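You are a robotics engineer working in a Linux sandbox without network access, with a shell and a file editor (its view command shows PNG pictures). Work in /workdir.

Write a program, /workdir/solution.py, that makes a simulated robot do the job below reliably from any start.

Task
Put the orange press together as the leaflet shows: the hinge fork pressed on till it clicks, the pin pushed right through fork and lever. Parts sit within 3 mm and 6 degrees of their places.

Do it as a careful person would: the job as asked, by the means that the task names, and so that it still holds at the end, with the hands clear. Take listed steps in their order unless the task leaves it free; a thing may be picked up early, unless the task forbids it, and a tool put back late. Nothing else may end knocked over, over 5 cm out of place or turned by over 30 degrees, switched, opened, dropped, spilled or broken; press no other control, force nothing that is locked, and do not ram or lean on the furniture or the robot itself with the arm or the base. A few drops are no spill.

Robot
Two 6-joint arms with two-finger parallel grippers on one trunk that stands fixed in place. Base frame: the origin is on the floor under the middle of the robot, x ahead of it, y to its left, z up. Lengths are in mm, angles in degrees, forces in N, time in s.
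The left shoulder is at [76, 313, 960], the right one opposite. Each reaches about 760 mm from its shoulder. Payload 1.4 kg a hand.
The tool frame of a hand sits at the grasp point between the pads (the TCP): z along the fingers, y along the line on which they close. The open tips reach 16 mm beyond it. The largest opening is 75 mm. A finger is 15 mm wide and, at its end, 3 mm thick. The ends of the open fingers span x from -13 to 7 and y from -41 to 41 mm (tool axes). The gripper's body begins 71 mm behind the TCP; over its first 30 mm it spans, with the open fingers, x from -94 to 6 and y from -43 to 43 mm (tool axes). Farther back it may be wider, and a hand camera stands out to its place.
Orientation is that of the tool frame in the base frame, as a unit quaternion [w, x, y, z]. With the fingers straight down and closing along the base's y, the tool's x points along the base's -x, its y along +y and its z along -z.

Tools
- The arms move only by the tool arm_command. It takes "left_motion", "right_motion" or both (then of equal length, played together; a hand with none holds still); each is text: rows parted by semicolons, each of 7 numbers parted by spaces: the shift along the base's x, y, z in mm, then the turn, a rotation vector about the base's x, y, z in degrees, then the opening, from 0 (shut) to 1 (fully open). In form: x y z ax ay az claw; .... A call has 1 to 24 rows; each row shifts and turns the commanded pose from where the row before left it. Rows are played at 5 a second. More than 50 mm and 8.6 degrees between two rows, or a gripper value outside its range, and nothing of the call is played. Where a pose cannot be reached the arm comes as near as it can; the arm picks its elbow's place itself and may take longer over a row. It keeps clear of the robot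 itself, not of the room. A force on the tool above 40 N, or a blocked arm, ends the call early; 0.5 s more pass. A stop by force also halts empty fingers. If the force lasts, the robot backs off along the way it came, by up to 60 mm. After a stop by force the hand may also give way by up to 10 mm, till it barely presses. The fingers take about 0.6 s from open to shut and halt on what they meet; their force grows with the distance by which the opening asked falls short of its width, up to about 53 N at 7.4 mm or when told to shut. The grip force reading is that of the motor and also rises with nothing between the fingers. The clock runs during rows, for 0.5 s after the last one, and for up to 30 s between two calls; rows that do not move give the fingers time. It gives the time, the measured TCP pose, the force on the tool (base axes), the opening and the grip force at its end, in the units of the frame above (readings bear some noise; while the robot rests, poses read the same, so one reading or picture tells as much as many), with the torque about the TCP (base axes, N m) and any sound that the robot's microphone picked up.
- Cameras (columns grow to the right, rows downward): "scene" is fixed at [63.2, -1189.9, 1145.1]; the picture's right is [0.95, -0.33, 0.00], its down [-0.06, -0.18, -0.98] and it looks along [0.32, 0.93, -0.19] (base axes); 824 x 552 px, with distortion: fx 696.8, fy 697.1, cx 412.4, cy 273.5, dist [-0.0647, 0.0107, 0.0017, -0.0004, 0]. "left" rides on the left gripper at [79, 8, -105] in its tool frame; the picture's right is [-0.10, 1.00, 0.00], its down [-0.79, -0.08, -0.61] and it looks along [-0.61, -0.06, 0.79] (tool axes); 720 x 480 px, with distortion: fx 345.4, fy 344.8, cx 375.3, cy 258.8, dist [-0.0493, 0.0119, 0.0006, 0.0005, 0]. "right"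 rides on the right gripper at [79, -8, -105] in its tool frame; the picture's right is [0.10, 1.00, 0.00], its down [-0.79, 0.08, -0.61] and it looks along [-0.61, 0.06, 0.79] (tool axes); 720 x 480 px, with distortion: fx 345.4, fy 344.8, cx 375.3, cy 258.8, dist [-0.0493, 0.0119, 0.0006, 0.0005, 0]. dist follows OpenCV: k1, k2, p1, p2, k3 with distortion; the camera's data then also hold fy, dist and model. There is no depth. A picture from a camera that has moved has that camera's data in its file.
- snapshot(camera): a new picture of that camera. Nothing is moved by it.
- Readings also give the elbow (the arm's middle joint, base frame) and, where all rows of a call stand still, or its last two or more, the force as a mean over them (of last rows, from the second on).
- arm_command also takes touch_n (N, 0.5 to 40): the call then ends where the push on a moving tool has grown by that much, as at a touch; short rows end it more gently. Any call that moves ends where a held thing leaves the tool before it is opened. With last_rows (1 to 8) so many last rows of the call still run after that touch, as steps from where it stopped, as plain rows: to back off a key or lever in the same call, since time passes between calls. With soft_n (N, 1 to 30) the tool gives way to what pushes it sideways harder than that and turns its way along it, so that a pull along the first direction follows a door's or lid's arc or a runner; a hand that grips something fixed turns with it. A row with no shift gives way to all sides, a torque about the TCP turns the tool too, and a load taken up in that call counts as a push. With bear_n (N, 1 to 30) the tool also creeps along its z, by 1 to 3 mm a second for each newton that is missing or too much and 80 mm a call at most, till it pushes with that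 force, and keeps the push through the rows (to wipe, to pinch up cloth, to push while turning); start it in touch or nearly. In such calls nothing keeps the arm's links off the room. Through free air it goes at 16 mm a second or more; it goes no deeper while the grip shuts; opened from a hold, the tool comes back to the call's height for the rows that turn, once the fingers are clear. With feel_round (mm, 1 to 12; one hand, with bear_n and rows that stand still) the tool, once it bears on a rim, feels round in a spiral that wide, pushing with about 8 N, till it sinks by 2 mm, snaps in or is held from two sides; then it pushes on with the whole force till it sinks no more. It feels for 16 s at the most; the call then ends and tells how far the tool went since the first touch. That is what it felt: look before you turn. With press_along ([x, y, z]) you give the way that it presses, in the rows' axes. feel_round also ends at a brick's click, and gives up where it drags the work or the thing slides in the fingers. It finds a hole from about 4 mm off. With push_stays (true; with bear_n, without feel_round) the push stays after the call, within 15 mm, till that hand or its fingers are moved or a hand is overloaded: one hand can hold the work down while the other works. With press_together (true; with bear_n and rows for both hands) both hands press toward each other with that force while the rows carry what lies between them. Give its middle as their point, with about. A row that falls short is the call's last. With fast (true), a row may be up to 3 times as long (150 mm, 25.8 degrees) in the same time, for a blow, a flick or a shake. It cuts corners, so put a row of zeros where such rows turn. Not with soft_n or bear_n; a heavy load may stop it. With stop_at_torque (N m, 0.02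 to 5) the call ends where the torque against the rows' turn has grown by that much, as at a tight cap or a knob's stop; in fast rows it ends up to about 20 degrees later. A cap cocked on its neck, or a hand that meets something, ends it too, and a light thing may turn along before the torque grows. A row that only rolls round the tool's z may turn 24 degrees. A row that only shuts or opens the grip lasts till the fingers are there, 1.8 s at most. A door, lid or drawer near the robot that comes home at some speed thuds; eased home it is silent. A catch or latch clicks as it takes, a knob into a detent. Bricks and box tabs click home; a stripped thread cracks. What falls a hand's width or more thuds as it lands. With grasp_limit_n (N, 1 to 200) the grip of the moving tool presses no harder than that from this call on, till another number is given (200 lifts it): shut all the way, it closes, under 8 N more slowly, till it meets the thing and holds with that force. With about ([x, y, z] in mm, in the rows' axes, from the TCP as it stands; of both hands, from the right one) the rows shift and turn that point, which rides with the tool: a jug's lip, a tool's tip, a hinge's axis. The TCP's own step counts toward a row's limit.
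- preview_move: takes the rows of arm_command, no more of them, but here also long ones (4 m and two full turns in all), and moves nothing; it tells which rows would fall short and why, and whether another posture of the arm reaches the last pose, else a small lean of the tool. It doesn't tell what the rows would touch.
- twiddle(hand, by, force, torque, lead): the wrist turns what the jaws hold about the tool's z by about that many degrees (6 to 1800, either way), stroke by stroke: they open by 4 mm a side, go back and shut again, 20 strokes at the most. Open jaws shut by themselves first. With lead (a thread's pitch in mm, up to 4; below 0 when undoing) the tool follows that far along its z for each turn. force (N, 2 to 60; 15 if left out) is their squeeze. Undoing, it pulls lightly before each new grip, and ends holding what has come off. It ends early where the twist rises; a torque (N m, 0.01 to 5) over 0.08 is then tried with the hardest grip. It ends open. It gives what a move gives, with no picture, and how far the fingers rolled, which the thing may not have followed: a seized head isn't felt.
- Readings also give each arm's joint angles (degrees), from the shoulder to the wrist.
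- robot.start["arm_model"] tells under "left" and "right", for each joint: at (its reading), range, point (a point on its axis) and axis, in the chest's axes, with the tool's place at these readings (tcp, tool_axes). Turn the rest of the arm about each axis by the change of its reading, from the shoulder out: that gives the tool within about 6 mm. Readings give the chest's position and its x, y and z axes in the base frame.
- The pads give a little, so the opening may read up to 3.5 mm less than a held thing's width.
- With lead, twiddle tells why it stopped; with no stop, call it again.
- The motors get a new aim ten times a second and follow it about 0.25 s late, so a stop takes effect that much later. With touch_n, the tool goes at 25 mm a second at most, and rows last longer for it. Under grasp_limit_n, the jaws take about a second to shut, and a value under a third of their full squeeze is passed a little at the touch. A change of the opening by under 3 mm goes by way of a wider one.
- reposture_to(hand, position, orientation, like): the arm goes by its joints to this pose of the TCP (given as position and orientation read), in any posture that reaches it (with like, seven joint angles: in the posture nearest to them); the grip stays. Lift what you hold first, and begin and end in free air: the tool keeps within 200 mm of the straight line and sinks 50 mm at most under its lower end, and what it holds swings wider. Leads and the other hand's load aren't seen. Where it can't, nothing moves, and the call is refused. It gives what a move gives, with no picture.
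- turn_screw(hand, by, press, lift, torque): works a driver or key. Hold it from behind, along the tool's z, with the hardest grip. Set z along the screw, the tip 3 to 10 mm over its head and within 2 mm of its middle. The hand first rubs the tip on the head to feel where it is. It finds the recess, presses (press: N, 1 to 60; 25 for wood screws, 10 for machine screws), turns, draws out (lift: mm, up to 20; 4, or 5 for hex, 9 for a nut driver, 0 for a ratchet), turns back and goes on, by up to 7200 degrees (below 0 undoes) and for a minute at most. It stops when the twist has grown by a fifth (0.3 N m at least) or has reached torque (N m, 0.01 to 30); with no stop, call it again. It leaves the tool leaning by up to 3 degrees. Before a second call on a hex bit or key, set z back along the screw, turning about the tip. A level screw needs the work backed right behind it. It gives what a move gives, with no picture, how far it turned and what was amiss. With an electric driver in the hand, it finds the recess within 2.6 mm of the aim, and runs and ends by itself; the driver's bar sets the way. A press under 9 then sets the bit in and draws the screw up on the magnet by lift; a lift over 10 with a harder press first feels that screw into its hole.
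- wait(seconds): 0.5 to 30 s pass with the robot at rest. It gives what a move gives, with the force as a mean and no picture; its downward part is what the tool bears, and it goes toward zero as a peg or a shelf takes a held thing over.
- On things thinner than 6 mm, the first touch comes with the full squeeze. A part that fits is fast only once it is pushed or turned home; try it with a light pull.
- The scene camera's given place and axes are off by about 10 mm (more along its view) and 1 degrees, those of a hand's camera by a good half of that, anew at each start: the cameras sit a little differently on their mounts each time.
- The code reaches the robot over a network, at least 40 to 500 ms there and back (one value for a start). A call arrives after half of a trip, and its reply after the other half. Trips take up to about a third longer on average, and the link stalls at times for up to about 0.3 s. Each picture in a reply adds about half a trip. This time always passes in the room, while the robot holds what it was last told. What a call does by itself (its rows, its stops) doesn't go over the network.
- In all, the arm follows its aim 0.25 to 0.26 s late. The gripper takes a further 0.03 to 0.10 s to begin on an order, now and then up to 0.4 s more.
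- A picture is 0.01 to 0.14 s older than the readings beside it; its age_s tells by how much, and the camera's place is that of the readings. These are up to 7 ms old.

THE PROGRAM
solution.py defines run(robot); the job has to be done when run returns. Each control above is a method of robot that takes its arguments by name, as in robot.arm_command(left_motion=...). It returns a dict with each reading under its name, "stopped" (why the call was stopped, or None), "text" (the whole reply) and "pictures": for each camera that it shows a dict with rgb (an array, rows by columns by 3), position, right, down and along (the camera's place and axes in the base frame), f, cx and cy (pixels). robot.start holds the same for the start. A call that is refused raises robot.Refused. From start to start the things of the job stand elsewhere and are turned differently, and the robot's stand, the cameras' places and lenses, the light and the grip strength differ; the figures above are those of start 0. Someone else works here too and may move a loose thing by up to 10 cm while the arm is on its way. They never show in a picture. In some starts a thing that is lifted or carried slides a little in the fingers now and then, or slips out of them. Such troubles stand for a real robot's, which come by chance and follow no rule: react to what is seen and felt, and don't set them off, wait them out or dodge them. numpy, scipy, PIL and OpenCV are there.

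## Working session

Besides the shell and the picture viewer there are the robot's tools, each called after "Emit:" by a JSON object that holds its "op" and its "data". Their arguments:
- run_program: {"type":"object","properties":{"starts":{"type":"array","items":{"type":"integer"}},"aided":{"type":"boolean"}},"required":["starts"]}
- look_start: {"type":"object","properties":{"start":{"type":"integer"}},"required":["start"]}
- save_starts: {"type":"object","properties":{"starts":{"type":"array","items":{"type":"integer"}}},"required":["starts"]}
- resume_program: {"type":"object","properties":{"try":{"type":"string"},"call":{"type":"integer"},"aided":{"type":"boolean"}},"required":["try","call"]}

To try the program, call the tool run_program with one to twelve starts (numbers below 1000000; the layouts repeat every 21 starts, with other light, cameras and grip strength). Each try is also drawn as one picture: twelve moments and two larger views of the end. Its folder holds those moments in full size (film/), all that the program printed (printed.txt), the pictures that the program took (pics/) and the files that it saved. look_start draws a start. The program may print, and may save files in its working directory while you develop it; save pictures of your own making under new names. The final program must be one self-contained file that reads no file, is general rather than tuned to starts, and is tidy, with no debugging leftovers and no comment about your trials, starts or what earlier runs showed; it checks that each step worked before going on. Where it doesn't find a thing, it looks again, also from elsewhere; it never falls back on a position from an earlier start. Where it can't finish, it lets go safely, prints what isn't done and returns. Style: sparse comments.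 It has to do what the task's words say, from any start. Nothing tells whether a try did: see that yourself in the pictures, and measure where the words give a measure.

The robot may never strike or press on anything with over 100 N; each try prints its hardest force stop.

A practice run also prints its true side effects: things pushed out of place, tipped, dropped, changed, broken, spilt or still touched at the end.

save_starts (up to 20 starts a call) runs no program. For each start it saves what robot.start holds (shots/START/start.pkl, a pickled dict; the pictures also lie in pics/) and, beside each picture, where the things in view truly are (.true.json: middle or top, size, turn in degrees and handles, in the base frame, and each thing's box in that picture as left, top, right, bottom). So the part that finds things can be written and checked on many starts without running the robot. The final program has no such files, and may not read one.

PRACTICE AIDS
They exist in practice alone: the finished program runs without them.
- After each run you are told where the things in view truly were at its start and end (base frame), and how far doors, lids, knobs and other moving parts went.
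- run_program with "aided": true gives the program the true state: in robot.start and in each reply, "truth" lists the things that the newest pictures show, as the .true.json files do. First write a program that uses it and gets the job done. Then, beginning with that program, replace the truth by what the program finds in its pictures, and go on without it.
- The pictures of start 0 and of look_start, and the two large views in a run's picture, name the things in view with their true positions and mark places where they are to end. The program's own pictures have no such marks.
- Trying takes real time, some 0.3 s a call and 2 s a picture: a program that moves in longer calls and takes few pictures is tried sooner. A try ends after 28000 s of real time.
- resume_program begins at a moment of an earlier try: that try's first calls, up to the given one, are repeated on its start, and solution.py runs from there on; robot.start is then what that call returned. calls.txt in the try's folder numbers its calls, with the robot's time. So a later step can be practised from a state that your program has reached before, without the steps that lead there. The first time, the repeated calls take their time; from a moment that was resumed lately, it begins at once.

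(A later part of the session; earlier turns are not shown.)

Emit:
{"op": "run_program", "data": {"starts": [21,24,25,34,35,40]}}

```text
start 21: the program ran to its end; ended at 775 s after 427 calls; force stops 0; side effects: none; picture: runs/019_start21/film.png
truly, at the start (base frame, mm): column sleeve middle [463.0, -29.0, 777.0], turned 88.0 degrees; ring bracket middle [611.0, -234.0, 757.0], turned -114.0 degrees; juice funnel middle [645.0, 300.0, 771.0], turned -90.0 degrees; cone strainer middle [516.0, 305.0, 765.0], turned -76.0 degrees; press lever middle [536.0, 178.0, 774.0], turned -174.0 degrees; hinge pin middle [476.0, 25.0, 749.0], turned -105.0 degrees; hinge fork middle [470.0, -136.0, 768.0], turned 4.0 degrees; clay griddle middle [490.0, -480.0, 755.0], turned -70.0 degrees; banana leaf tamale middle [290.0, 766.0, 760.0], turned 2.0 degrees; corn husk tamale middle [360.0, 766.0, 760.0], turned 1.0 degrees; banana leaf tamale middle [428.0, 766.0, 760.0], turned 2.0 degrees; brazier base middle [541.0, -685.0, 799.0], turned -90.0 degrees; corn husk tamale middle [500.0, 766.0, 760.0], turned -1.0 degrees; tamale tray middle [395.0, 830.0, 746.0], turned 0.0 degrees
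truly, at the end (base frame, mm): column sleeve middle [615.0, -61.0, 793.0], turned 90.0 degrees; ring bracket middle [615.0, -4.0, 846.0], turned -90.0 degrees; juice funnel middle [616.0, 19.0, 835.0], turned -144.0 degrees; cone strainer middle [617.0, 19.0, 866.0], turned -169.0 degrees; press lever middle [615.0, 31.0, 895.0], turned -89.0 degrees; hinge pin middle [607.0, -61.0, 907.0], turned -88.0 degrees; hinge fork middle [616.0, -63.0, 894.0], turned -89.0 degrees; clay griddle middle [490.0, -480.0, 755.0], turned -70.0 degrees; brazier base middle [541.0, -685.0, 799.0], turned -90.0 degrees; pot frame middle [675.0, -460.0, 750.0], turned -90.0 degrees
done
cpu 158 missing []

start 24: the program ran to its end; ended at 826 s after 364 calls; force stops 0; side effects: none; picture: runs/019_start24/film.png
truly, at the start (base frame, mm): column sleeve middle [259.0, -310.0, 777.0], turned -25.0 degrees; ring bracket middle [516.0, -273.0, 757.0], turned 62.0 degrees; juice funnel middle [511.0, 321.0, 771.0], turned 84.0 degrees; cone strainer middle [303.0, 331.0, 765.0], turned 103.0 degrees; press lever middle [362.0, 117.0, 774.0], turned -177.0 degrees; hinge pin middle [299.0, -136.0, 749.0], turned -93.0 degrees; hinge fork middle [336.0, -272.0, 768.0], turned -142.0 degrees; clay griddle middle [340.0, -530.0, 755.0], turned -70.0 degrees; banana leaf tamale middle [278.0, 716.0, 760.0], turned 2.0 degrees; corn husk tamale middle [350.0, 716.0, 760.0], turned -1.0 degrees; brazier base middle [391.0, -735.0, 799.0], turned -90.0 degrees; pot frame middle [525.0, -510.0, 750.0], turned -90.0 degrees; tamale tray middle [245.0, 780.0, 746.0], turned 0.0 degrees
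truly, at the end (base frame, mm): column sleeve middle [465.0, -110.0, 793.0], turned -180.0 degrees; ring bracket middle [465.0, -54.0, 846.0], turned -90.0 degrees; juice funnel middle [466.0, -31.0, 835.0], turned 152.0 degrees; cone strainer middle [466.0, -32.0, 866.0], turned 98.0 degrees; press lever middle [465.0, -19.0, 894.0], turned -89.0 degrees; hinge pin middle [456.0, -111.0, 907.0], turned -89.0 degrees; hinge fork middle [465.0, -113.0, 894.0], turned -90.0 degrees; clay griddle middle [340.0, -530.0, 755.0], turned -70.0 degrees; pot frame middle [525.0, -510.0, 750.0], turned -90.0 degrees; brazier base middle [391.0, -735.0, 799.0], turned -90.0 degrees
done
cpu 129 missing []

start 25: the program crashed; ended at 443 s after 225 calls; force stops 0; side effects: none; picture: runs/019_start25/film.png
truly, at the start (base frame, mm): column sleeve middle [344.0, -228.0, 777.0], turned -133.0 degrees; ring bracket middle [717.0, -207.0, 757.0], turned -47.0 degrees; juice funnel middle [573.0, 373.0, 771.0], turned 165.0 degrees; cone strainer middle [438.0, 373.0, 765.0], turned -95.0 degrees; press lever middle [470.0, 235.0, 774.0], turned 178.0 degrees; hinge pin middle [443.0, -114.0, 749.0], turned 174.0 degrees; hinge fork middle [446.0, -249.0, 768.0], turned 67.0 degrees; clay griddle middle [440.0, -430.0, 755.0], turned -70.0 degrees; brazier base middle [491.0, -635.0, 799.0], turned -90.0 degrees; pot frame middle [625.0, -410.0, 750.0], turned -90.0 degrees; banana leaf tamale middle [240.0, 816.0, 760.0], turned 2.0 degrees; corn husk tamale middle [310.0, 816.0, 760.0], turned 1.0 degrees; banana leaf tamale middle [378.0, 816.0, 760.0], turned 2.0 degrees
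truly, at the end (base frame, mm): column sleeve middle [565.0, -11.0, 793.0], turned -90.0 degrees; ring bracket middle [717.0, -207.0, 757.0], turned -47.0 degrees; juice funnel middle [573.0, 373.0, 771.0], turned 165.0 degrees; cone strainer middle [438.0, 373.0, 765.0], turned -95.0 degrees; press lever middle [470.0, 235.0, 774.0], turned 178.0 degrees; hinge pin middle [443.0, -114.0, 749.0], turned 174.0 degrees; orange press base middle [565.0, 52.0, 812.0], turned -90.0 degrees; orange press leaflet middle [778.0, 149.0, 873.0], turned -83.0 degrees; pot frame middle [625.0, -410.0, 750.0], turned -90.0 degrees; clay griddle middle [440.0, -430.0, 755.0], turned -70.0 degrees
~~^^^^^^^^^^^^^^^^^^^^
  File "solution.py", line 64, in gap
    return np.r_[B[:3, 3] - A[:3, 3], logr(B[:3, :3] @ A[:3, :3].T)]
                                      ~~~~^^^^^^^^^^^^^^^^^^^^^^^^^
  File "solution.py", line 22, in logr
    return Rotation.from_matrix(R).as_rotvec()
           ~~~~~~~~~~~~~~~~~~~~^^^
  File "scipy/spatial/transform/_rotation.pyx", line 1159, in scipy.spatial.transform._rotation.Rotation.from_matrix
    u, s, vh = gufunc(a, signature=signature)
               ~~~~~~^^^^^^^^^^^^^^^^^^^^^^^^
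    raise LinAlgError("SVD did not converge")
numpy.linalg.LinAlgError: SVD did not converge

During handling of the above exception, another exception occurred:

Traceback (most recent call last):
  File "solution.py", line 2081, in dev_run
    mark('end', job); finish(); job.leave(); finish(); print('cpu %.0f' % (time.process_time() - t), 'missing', job.missing())
                                ~~~~~~~~~^^
  File "solution.py", line 1937, in leave
    self.park(arm)
    ~~~~~~~~~^^^^^
  File "solution.py", line 1363, in park
    arm.parked = self.move(arm, arm.joints(pose(aim(0, 10), (300, arm.sign * 430, 985)))[0], 0)
                 ~~~~~~~~~^^^^^^^^^^^^^^^^^^^^^^^^^^^^^^^^^^^^^^^^^^^^^^^^^^^^^^^^^^^^^^^^^^^^^
  File "solution.py", line 1343, in move
    way = self.space(arm).path(arm.q, q, width)
  File "solution.py", line 1051, in path
    need = min(*self.clearance(np.array([start, end]), width), margin) - 2
                ~~~~~~~~~~~~~~^^^^^^^^^^^^^^^^^^^^^^^^^^^^^^^
  File "solution.py", line 1025, in clearance
    room[:, pick] = np.minimum(room[:, pick], self.tree.query(centres[:, pick], eps=.1, distance_upper_bound=bound)[0] - 2.5)
                                              ~~~~~~~~~~~~~~~^^^^^^^^^^^^^^^^^^^^^^^^^^^^^^^^^^^^^^^^^^^^^^^^^^^^^^
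  File "scipy/spatial/_ckdtree.pyx", line 794, in scipy.spatial._ckdtree.cKDTree.query
ValueError: 'x' must be finite, check for nan or inf values

start 34: the program ran to its end; ended at 922 s after 561 calls; force stops 0; side effects: none; picture: runs/019_start34/film.png
truly, at the start (base frame, mm): column sleeve middle [445.0, 104.0, 777.0], turned -100.0 degrees; ring bracket middle [705.0, -159.0, 757.0], turned -1.0 degrees; juice funnel middle [591.0, 332.0, 771.0], turned 76.0 degrees; cone strainer middle [448.0, 359.0, 765.0], turned -9.0 degrees; press lever middle [507.0, 208.0, 774.0], turned -177.0 degrees; hinge pin middle [434.0, -110.0, 749.0], turned -39.0 degrees; hinge fork middle [491.0, -205.0, 768.0], turned 88.0 degrees; clay griddle middle [440.0, -430.0, 755.0], turned -70.0 degrees; orange press base middle [565.0, 52.0, 812.0], turned -90.0 degrees; brazier base middle [491.0, -635.0, 799.0], turned -90.0 degrees; pot frame middle [625.0, -410.0, 750.0], turned -90.0 degrees
truly, at the end (base frame, mm): column sleeve middle [565.0, -10.0, 793.0], turned -90.0 degrees; ring bracket middle [565.0, 46.0, 846.0], turned -90.0 degrees; juice funnel middle [566.0, 69.0, 835.0], turned 146.0 degrees; cone strainer middle [566.0, 70.0, 866.0], turned 0.0 degrees; press lever middle [563.0, 82.0, 894.0], turned -88.0 degrees; hinge pin middle [557.0, -10.0, 907.0], turned -88.0 degrees; hinge fork middle [565.0, -13.0, 894.0], turned -89.0 degrees; clay griddle middle [440.0, -430.0, 755.0], turned -70.0 degrees; brazier base middle [491.0, -635.0, 799.0], turned -90.0 degrees; pot frame middle [625.0, -410.0, 750.0], turned -90.0 degrees
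done
cpu 154 missing []

start 35: the program ran to its end; ended at 821 s after 468 calls; force stops 3, the hardest at 44 N; side effects: none; picture: runs/019_start35/film.png
truly, at the start (base frame, mm): column sleeve middle [412.0, -18.0, 777.0], turned -108.0 degrees; ring bracket middle [302.0, -324.0, 757.0], turned 173.0 degrees; juice funnel middle [654.0, -16.0, 771.0], turned -50.0 degrees; cone strainer middle [598.0, 232.0, 765.0], turned 7.0 degrees; press lever middle [470.0, 51.0, 774.0], turned 131.0 degrees; hinge pin middle [212.0, -170.0, 749.0], turned -106.0 degrees; hinge fork middle [334.0, -90.0, 768.0], turned 21.0 degrees; orange press base middle [437.0, -150.0, 812.0], turned -135.0 degrees; orange press leaflet middle [617.0, -300.0, 873.0], turned -135.0 degrees; pot frame middle [152.0, -520.0, 750.0], turned -135.0 degrees
truly, at the end (base frame, mm): column sleeve middle [392.0, -204.0, 793.0], turned 44.0 degrees; ring bracket middle [302.0, -324.0, 757.0], turned 173.0 degrees; juice funnel middle [654.0, -16.0, 771.0], turned -50.0 degrees; cone strainer middle [598.0, 232.0, 765.0], turned 7.0 degrees; press lever middle [470.0, 51.0, 774.0], turned 131.0 degrees; hinge pin middle [212.0, -170.0, 749.0], turned -106.0 degrees; hinge fork middle [278.0, -120.0, 768.0], turned 25.0 degrees; pot frame middle [152.0, -520.0, 750.0], turned -135.0 degrees; orange press leaflet middle [617.0, -300.0, 873.0], turned -135.0 degrees; orange press base middle [382.0, -138.0, 812.0], turned -59.0 degrees
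STUCK the sleeve was not found
cpu 126 missing ['sleeve', 'ring', 'funnel', 'strainer', 'fork', 'lever', 'pin']

start 40: the program ran to its end; ended at 1283 s after 748 calls; force stops 0; side effects: none; picture: runs/019_start40/film.png
truly, at the start (base frame, mm): column sleeve middle [454.0, -193.0, 777.0], turned 122.0 degrees; ring bracket middle [562.0, -356.0, 757.0], turned 174.0 degrees; juice funnel middle [740.0, 111.0, 771.0], turned -123.0 degrees; cone strainer middle [459.0, 236.0, 765.0], turned 13.0 degrees; press lever middle [522.0, 75.0, 774.0], turned 164.0 degrees; hinge pin middle [371.0, -162.0, 749.0], turned 93.0 degrees; hinge fork middle [463.0, -261.0, 768.0], turned 69.0 degrees; corn husk tamale middle [310.0, 616.0, 760.0], turned 1.0 degrees; banana leaf tamale middle [240.0, 616.0, 760.0], turned 2.0 degrees; banana leaf tamale middle [378.0, 616.0, 760.0], turned 2.0 degrees; corn husk tamale middle [450.0, 616.0, 760.0], turned -1.0 degrees; tamale tray middle [345.0, 680.0, 746.0], turned 0.0 degrees; clay griddle middle [440.0, -630.0, 755.0], turned -70.0 degrees; banana leaf tamale middle [313.0, 746.0, 760.0], turned -2.0 degrees; corn husk tamale middle [381.0, 746.0, 760.0], turned -1.0 degrees; banana leaf tamale middle [451.0, 746.0, 760.0], turned -2.0 degrees
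truly, at the end (base frame, mm): column sleeve middle [566.0, -210.0, 793.0], turned 90.0 degrees; ring bracket middle [566.0, -154.0, 846.0], turned -90.0 degrees; juice funnel middle [566.0, -131.0, 835.0], turned -133.0 degrees; cone strainer middle [567.0, -131.0, 866.0], turned 45.0 degrees; press lever middle [566.0, -118.0, 895.0], turned -90.0 degrees; hinge pin middle [557.0, -210.0, 907.0], turned -93.0 degrees; hinge fork middle [566.0, -213.0, 894.0], turned -90.0 degrees; banana leaf tamale middle [378.0, 616.0, 760.0], turned 2.0 degrees; corn husk tamale middle [450.0, 616.0, 760.0], turned -1.0 degrees; clay griddle middle [440.0, -630.0, 755.0], turned -70.0 degrees; tamale tray middle [345.0, 680.0, 746.0], turned 0.0 degrees; corn husk tamale middle [381.0, 746.0, 760.0], turned -1.0 degrees; banana leaf tamale middle [451.0, 746.0, 760.0], turned -2.0 degrees; pot frame middle [625.0, -610.0, 750.0], turned -90.0 degrees; orange press base middle [565.0, -148.0, 812.0], turned -90.0 degrees
done
cpu 214 missing []
```

```bash
cd /workdir; ls; ls runs | tail -20; wc -l dev/src/*
```

```text
__pycache__
dev
pics
runs
shots
solution.py
start0
014_start1
014_start2
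014_start5
014_start7
015_start2
015_start5
015_start7
015_start8
016_start2
016_start5
016_start7
016_start8
017_start5
018_start8
019_start21
019_start24
019_start25
019_start34
019_start35
019_start40
  103 dev/src/a_geo.py
   95 dev/src/b_mesh.py
  207 dev/src/c_kit.py
  316 dev/src/d_vision.py
  281 dev/src/e_arm.py
  196 dev/src/f_plan.py
  105 dev/src/g_find.py
  152 dev/src/h_room.py
  258 dev/src/i_parts.py
  234 dev/src/j_job.py
 1947 total
```

```bash
cd /workdir; cat dev/src/a_geo.py dev/src/e_arm.py
```

```text
"""Assembles the orange press: sleeve, ring bracket, funnel, strainer, fork, lever, pin."""
from contextlib import suppress
from functools import cached_property, lru_cache

import cv2
import numpy as np
from scipy.optimize import least_squares
from scipy.spatial import cKDTree
from scipy.spatial.transform import Rotation

X, Y, Z = np.eye(3)
norm = np.linalg.norm


# ---------------------------------------------------------------- geometry

def rotv(v):
    return cv2.Rodrigues(np.array(v, float))[0]


def logr(R):
    return Rotation.from_matrix(R).as_rotvec()


def rot(axis, degrees):
    return rotv(axis * np.radians(degrees))


def pose(R=np.eye(3), p=(0, 0, 0)):
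    T = np.eye(4)
    T[:3, :3], T[:3, 3] = R, p
    return T


def rigid(M):
    """The rotation nearest to M."""
    U, _, Vt = np.linalg.svd(M)
    return U @ Vt


def shift(*p):
    return pose(p=p[0] if len(p) == 1 else p)


def shifted(T, d):
    return shift(d) @ T


def inv(T):
    return pose(T[:3, :3].T, -T[:3, :3].T @ T[:3, 3])


def apply(T, points):
    return np.asarray(points, float) @ T[:3, :3].T + T[:3, 3]


def nudge(T, d):
    """T shifted by d[:3] and turned about its own origin by d[3:], in outer axes."""
    return pose(rotv(d[3:]) @ T[:3, :3], T[:3, 3] + d[:3])


def gap(A, B):
    """The nudge that takes A to B."""
    return np.r_[B[:3, 3] - A[:3, 3], logr(B[:3, :3] @ A[:3, :3].T)]


def apart(A, B):
    d = gap(A, B)
    return norm(d[:3]), np.degrees(norm(d[3:]))


def unit(v):
    return v / np.maximum(norm(v, axis=-1, keepdims=True), 1e-9)


def cross(a, b):
    return a[..., [1, 2, 0]] * b[..., [2, 0, 1]] - a[..., [2, 0, 1]] * b[..., [1, 2, 0]]


def dot(a, b):
    return (a * b).sum(-1)


def turned(v, axis, angle):
    c, s = np.cos(angle)[..., None], np.sin(angle)[..., None]
    return v * c + cross(axis, v) * s + axis * dot(axis, v)[..., None] * (1 - c)


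def angle_about(axis, u, v):
    return np.arctan2(dot(axis, cross(u, v)), dot(u, v) - dot(axis, u) * dot(axis, v))


def heading(T):
    return np.degrees(np.arctan2(T[1, 0] - T[0, 1], T[0, 0] + T[1, 1]))


def skew(v):
    return np.array([[0, -v[2], v[1]], [v[2], 0, -v[0]], [-v[1], v[0], 0]])


def aim(yaw, tilt=0, roll=0):
    """Fingers down, leaning by tilt toward the heading yaw, then rolled."""
    return rot(Z, yaw) @ rot(Y, -tilt) @ np.diag([-1., 1., -1.]) @ rot(Z, roll)


# ---------------------------------------------------------------- arms

class Dropped(Exception):
    pass


class Arm:
    """One arm. 'Read' poses and joints are the motors'; all others are corrected by what the camera has seen."""

    # Joint offsets, sag of four joints per metre of lever, shoulder shift, tool nudge.
    PRIOR = np.r_[np.zeros(6), np.radians([0, 0, 8, 0]), np.zeros(9)]
    SPREAD = np.r_[np.radians([1.2, 1.2, 1.2, 2.5, 2.5, 2.5, 1.5, 1.5, 5, 4]), [1.] * 3, [.8] * 3, np.radians([.3] * 3)]
    SOFTNESS = np.radians([.6, .6, 1.7, 5.5, 6.5, 12]) / 1000

    def __init__(self, robot, side):
        self.robot, self.side, self.sign = robot, side, 1 if side == 'left' else -1
        start = robot.start
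        model = start['arm_model'][side]
        live = [k for k, axis in enumerate(model['axis']) if any(axis)]
        chest = pose(rigid(np.transpose(start['chest axes'])), start['chest position'])
        self.home, self.range = np.radians(model['at'])[live], np.radians(model['range'])[live]
        self.point, self.axis = apply(chest, model['point'])[live], unit(np.array(model['axis'])[live] @ chest[:3, :3].T)
        self.flange = chest @ pose(rigid(np.transpose(model['tool_axes'])), model['tcp'])
        self.wrist = self.point[4] + self.axis[4] * (self.axis[4] @ (self.point[5] - self.point[4]))
        self.errors, self.bias, self.sightings = self.PRIOR.copy(), np.eye(4), []
        self.load, self.hold, self.pinch, self.weight = None, None, 0., 0.
        self.parked, self.adrift, self.heard = False, False, ''
        self.note(start)
        self.command, self.opening = self.read.copy(), 75.
        picture = start['pictures'][side]
        self.mount = self.drawn_mount = inv(self.read) @ camera_pose(picture)
        fingers = picture['rgb'][-50:].reshape(-1, 3).astype(float)
        white = np.median(fingers[fingers.sum(1) < np.percentile(fingers.sum(1), 70)], 0)
        self.white = (white + 1) / (white[0] + 1)

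    def chain(self, q):
        """Tool poses, joint points and joint axes for rows of joint angles."""
        q = np.atleast_2d(q)
        R, t, points, axes = np.tile(np.eye(3), (len(q), 1, 1)), np.zeros((len(q), 3)), [], []
        for p, a, angle in zip(self.point, self.axis, (q - self.home).T):
            points.append(R @ p + t)
            axes.append(R @ a)
            K, angle = skew(a), angle[:, None, None]
            R = R @ (np.eye(3) + np.sin(angle) * K + (1 - np.cos(angle)) * (K @ K))
            t = points[-1] - R @ p
        T = np.tile(np.eye(4), (len(q), 1, 1))
        T[:, :3, :3], T[:, :3, 3] = R, t
        return T @ self.flange, np.stack(points, 1), np.stack(axes, 1)

    def solve(self, T):
        """Joint angles, elbow up, for tool poses; NaN where they are too far."""
        T = np.reshape(T, (-1, 4, 4))
        P, A, n = self.point, self.axis, self.axis[1]
        x0, z0 = self.flange[:3, 0], self.flange[:3, 2]
        wrist = T[:, :3, :3] @ apply(inv(self.flange), self.wrist) + T[:, :3, 3]
        swing = angle_about(A[0], self.wrist - P[0], wrist - P[0])
        wrist, x, z = [turned(v, A[0], -swing) for v in (wrist - P[0], T[:, :3, 0], T[:, :3, 2])]
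        pitch = angle_about(n, z0, z)
        span = wrist + P[0] - turned(self.wrist - P[3], n, pitch) - P[1]
        upper, fore = P[2] - P[1], P[3] - P[2]
        bend = (dot(span, span) - upper @ upper - fore @ fore) / (2 * norm(upper) * norm(fore))
        elbow = np.arccos(np.where(np.abs(bend) < 1, bend, np.nan)) - angle_about(n, upper, fore)
        shoulder = angle_about(n, upper + turned(fore, n, elbow), span)
        x, z = turned(x, n, -pitch), turned(z, n, -pitch)
        yaw = angle_about(A[4], z0, z)
        roll = angle_about(A[5], x0, turned(x, A[4], -yaw))
        q = self.home + np.c_[swing, shoulder, elbow, pitch - shoulder - elbow, yaw, roll]
        middle = self.range.mean(1)
        return (q - middle + np.pi) % (2 * np.pi) - np.pi + middle

    def slack(self, q):
        """Degrees left to the nearest joint limit or to a stretched elbow."""
        room = np.degrees(np.minimum(q - self.range[:, 0], self.range[:, 1] - q))
        return np.nan_to_num((room - [0, 0, 24, 0, 12, 0]).min(-1), nan=-90)

    def offsets(self, q, errors):
        T, points, axes = self.chain(q)
        hand = T[:, :3, :3] @ [-44, 0, -120] + T[:, :3, 3]
        lever = dot(axes, cross(hand[:, None] - points, -Z)) / 1000
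        return errors[:6] + lever * np.r_[0, errors[6:10], 0]

    def tools(self, q, errors=None):
        """Where the tool is at these read joint angles."""
        e = self.errors if errors is None else errors
        return shift(e[10:13]) @ self.chain(q + self.offsets(q, e))[0] @ nudge(np.eye(4), e[13:]) @ self.bias

    def joints(self, T):
        """The read joint angles that bring the tool to these poses."""
        e = self.errors
        q = self.solve(shift(-e[10:13]) @ T @ inv(nudge(np.eye(4), e[13:]) @ self.bias))
        return q - self.offsets(q - e[:6], e)

    @property
    def q(self):
        return self.solve(self.read)[0]

    @property
    def tool(self):
        return self.tools(self.q)[0]

    def droop(self, q):
        """How far the load pulls the joints from their command."""
        if self.load is None:
            return np.zeros_like(q)
        T, points, axes = self.chain(q)
        centre = T[:, :3, :3] @ apply(self.hold, self.load.shape.middle) + T[:, :3, 3]
        return (self.SOFTNESS * self.weight * dot(axes, cross(centre[:, None] - points, -Z))).reshape(np.shape(q))

    @property
    def asked(self):
        q = self.solve(self.command)[0]
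        return q + self.droop(q)

    @property
    def aimed(self):
        return self.tools(self.asked)[0]

    def note(self, reply):
        quaternion = np.roll(reply[self.side + '_orientation'], -1)
        self.read = pose(Rotation.from_quat(quaternion).as_matrix(), reply[self.side + '_position'])
        self.width, self.force = reply[self.side + '_gripper_width'], np.array(reply[self.side + '_wrist_force'])
        self.reply = reply
        if self.load is not None:
            self.load.T = self.tool @ self.hold

    def play(self, Q, rest=1, **options):
        """Asks for these read joint angles, a row each. Returns why the arm stopped early, if it did."""
        poses = [self.command]
        for T in self.chain(Q - self.droop(Q))[0] if len(Q) else []:
            last, d = poses[-1], gap(poses[-1], T)
            n = int(max(norm(d[:3]) / 48, np.degrees(norm(d[3:])) / 8.4)) + 1
            poses += [nudge(last, d * (k + 1) / n) for k in range(n)]
        poses += poses[-1:] * rest
        rows = [gap(A, B) * np.r_[1, 1, 1, np.degrees([1, 1, 1])] for A, B in zip(poses, poses[1:])]
        for k in range(0, len(rows), 24):
            text = ';'.join(' '.join('%.3f' % v for v in (*row, self.opening / 75)) for row in rows[k:k + 24])
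            self.note(self.robot.arm_command(**{self.side + '_motion': text}, **options))
            stopped = self.reply['stopped']
            self.command = self.read.copy() if stopped else poses[min(k + 24, len(rows))]
            self.adrift |= bool(stopped) or 'out of reach' in self.reply['text']
            self.heard += str(self.reply.get('heard', ''))
            if self.load is not None and (self.width < .3 * self.pinch or 'left the tool' in str(stopped)):
                raise Dropped
            if stopped:
                return stopped

    def anchor(self):
        """Sets the command anew, in free air, after a stop has left it unknown."""
        q = self.q
        self.command = self.read.copy()
        try:
            self.note(self.robot.reposture_to(
                hand=self.side, position=self.read[:3, 3].tolist(), like=list(self.reply[self.side + '_joint angles']),
                orientation=np.roll(Rotation.from_matrix(self.read[:3, :3]).as_quat(), 1).tolist()))
            self.adrift = False
        except self.robot.Refused as refusal:
            log('anchor refused', refusal)  # dev
            pass
        log('anchor', np.degrees(self.q - q))  # dev

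    def steer(self, T, step=12., rest=1, **options):
        """Commands a straight line to the tool pose T."""
        start = self.aimed
        n = int(max(apart(start, T)[0] / step, apart(start, T)[1] / 4)) + 1
        Q = self.joints(np.array([nudge(start, gap(start, T) * (k + 1) / n) for k in range(n)]))
        return 'out of reach' if self.slack(Q).min() < -3 else self.play(Q, rest, **options)

    def settle(self, T, within=1., tries=3, way=None, point=np.zeros(3), weights=np.eye(3)):
        """Brings a point of the tool to its place in T by the readings, and returns the weighted miss. With a way,
        each try ends in a run-up along it, so that the joints' friction does not bend a move that goes on that way."""
        def miss():
            return norm(weights @ (apply(T, point) - apply(self.tool, point))) + .2 * apart(self.tool, T)[1]

        goal = self.joints(T)[0]
        back = np.zeros((1, 6)) if way is None else np.outer([1, 1, .5, 0], self.joints(shifted(T, -12 * way))[0] - goal)
        if not np.isfinite(back + goal).all():
            return np.inf
        if apart(self.aimed, T)[0] > 7 or apart(self.tool, T)[0] > 5:
            self.steer(T) if way is None else self.play(goal + back)
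        for k in range(tries):
            error = goal - self.q
            if miss() < within * (1 + .06 * k) or np.abs(error).max() > .1:
                break
            self.play(self.asked + error * max(.9 - .15 * k, .35) + back)
        return miss()

    def grip(self, opening, rows=2, **options):
        self.opening = float(np.clip(opening, 0, 75))
        return self.play([], rows, **options)

    def look(self):
        picture = self.robot.snapshot(camera=self.side)['pictures'][self.side]
        self.read = camera_pose(picture) @ inv(self.drawn_mount)
        view = View(picture, self.tool @ self.mount, self.white, Body(self.fingers, inv(self.mount)))
        view.arm, view.q, self.view = self, self.q, view
        if self.load is not None:
            self.load.T = self.tool @ self.hold
        return view

    def imagine(self, T, width=None):
        """The view that the camera would have from the pose T."""
        return View(self.view.picture, T, hand=Body(hand_shape(self.side, round(width or self.width)), inv(self.mount)))

    @property
    def fingers(self):
        return hand_shape(self.side, round(self.width))

    def trust(self, view):
        """Takes the camera pose that a fit gave the view as the truth near this posture."""
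        self.bias = self.bias @ inv(self.tools(view.q)[0]) @ view.T @ inv(self.mount)

    def find_mount(self, views):
        """Places the camera on the hand by the outlines of the fingers."""
        hands = [Body(v.hand.shape, np.eye(4), rims_only=True) for v in views]
        for v in views:
            v.T, v.hand = self.drawn_mount, None
        d = np.arange(-16.5, 17, 1.5)
        shifts = np.stack(np.meshgrid(d, d, d), -1).reshape(-1, 3)
        outlines = [Outline(v, hand, step=8) for v, hand in zip(views, hands)]
        score = sum(o.rate(o.view.project(o.P - shifts[:, None])) for o in outlines)
        for v in views:
            v.T = shift(shifts[score.argmax()]) @ v.T
        ties = [Tie(views[0], 6, .5, T=self.drawn_mount)] + [Tie(v, .02, .01, views[0]) for v in views[1:]]
        fit(list(zip(views, hands)), ties)
        self.mount = views[0].T
        for v, hand in zip(views, hands):
            v.T, v.hand = self.tools(v.q)[0] @ self.mount, Body(hand.shape, inv(self.mount))

    def spheres(self, q, width, load=np.zeros((0, 3))):
        """Centres and radii that fill the hand, its load and the forearm, for rows of joint angles."""
        T, (_, _, elbow, pitch, yaw, _) = self.tools(q), self.chain(q + self.errors[:6])[1].transpose(1, 0, 2)
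        local, radii = hand_spheres(self.side, round(width))
        limb = [elbow + (pitch - elbow) * t for t in np.linspace(0, 1, 7)] + [(pitch + yaw) / 2, yaw]
        hand = np.r_[load, local] @ T[:, :3, :3].transpose(0, 2, 1) + T[:, None, :3, 3]
        return np.concatenate([hand, np.stack(limb, 1)], 1), np.r_[np.zeros(len(load)), radii, [40] * 6, 46, 44, 52]

    def skin(self, q):
        """Points on the surface of the whole arm."""
        centres, radii = self.spheres(q[None], self.width)
        _, shoulder, elbow = self.chain(q)[1][0, :3]
        centres, radii = np.r_[centres[0], np.linspace(shoulder, elbow, 7)], np.r_[radii, [45] * 7]
        ball = unit(np.random.default_rng(0).normal(size=(60, 3)))
        return np.r_[centres, (centres[radii > 0, None] + ball * radii[radii > 0, None, None]).reshape(-1, 3)]


def camera_pose(picture):
    return pose(rigid(np.c_[picture['right'], picture['down'], picture['along']]), picture['position'])


def sighting(view, outlines, base):
    """What a fitted view says about its camera: joint angles, pose in the base's frame, and a weight matrix."""
    J = np.vstack([o.slopes()[1] * np.sqrt(o.weight)[:, None] for o in outlines])
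    spread = np.linalg.inv(J.T @ J / 2 + 1e-4 * np.eye(6)) + np.diag(np.r_[[.7] * 3, np.radians([.2] * 3)] ** 2)
    return view.q, inv(base.T) @ view.T, np.linalg.cholesky(np.linalg.inv(spread)).T


def calibrate(arms, base):
    """Finds the arms' errors and the place of the base from their sightings of it."""
    arms = [arm for arm in arms if arm.sightings]
    data = [[np.array(column) for column in zip(*arm.sightings)] for arm in arms]

    def unpack(x):
        return nudge(base.T, np.r_[x[:2], 0, 0, 0, x[2] / 100]), Arm.PRIOR + Arm.SPREAD * x[3:].reshape(len(arms), -1)

    def residuals(x):
        T, errors = unpack(x)
        out = [x[3:]]
        for arm, e, (q, seen, W) in zip(arms, errors, data):
            A, B = T @ seen, arm.tools(q, e) @ arm.mount
            miss = dot(W, np.c_[B[:, :3, 3] - A[:, :3, 3], logr(B[:, :3, :3] @ A[:, :3, :3].transpose(0, 2, 1))][:, None])
            out.append((miss / (1 + dot(miss, miss)[:, None] / 40) ** .25).ravel())
        return np.concatenate(out)

    for arm in arms:
        arm.bias = np.eye(4)
    x = np.concatenate([np.zeros(3)] + [(arm.errors - Arm.PRIOR) / Arm.SPREAD for arm in arms])
    base.T, errors = unpack(least_squares(residuals, x, max_nfev=10, ftol=1e-3).x)
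    for arm, e in zip(arms, errors):
        arm.errors = e
```

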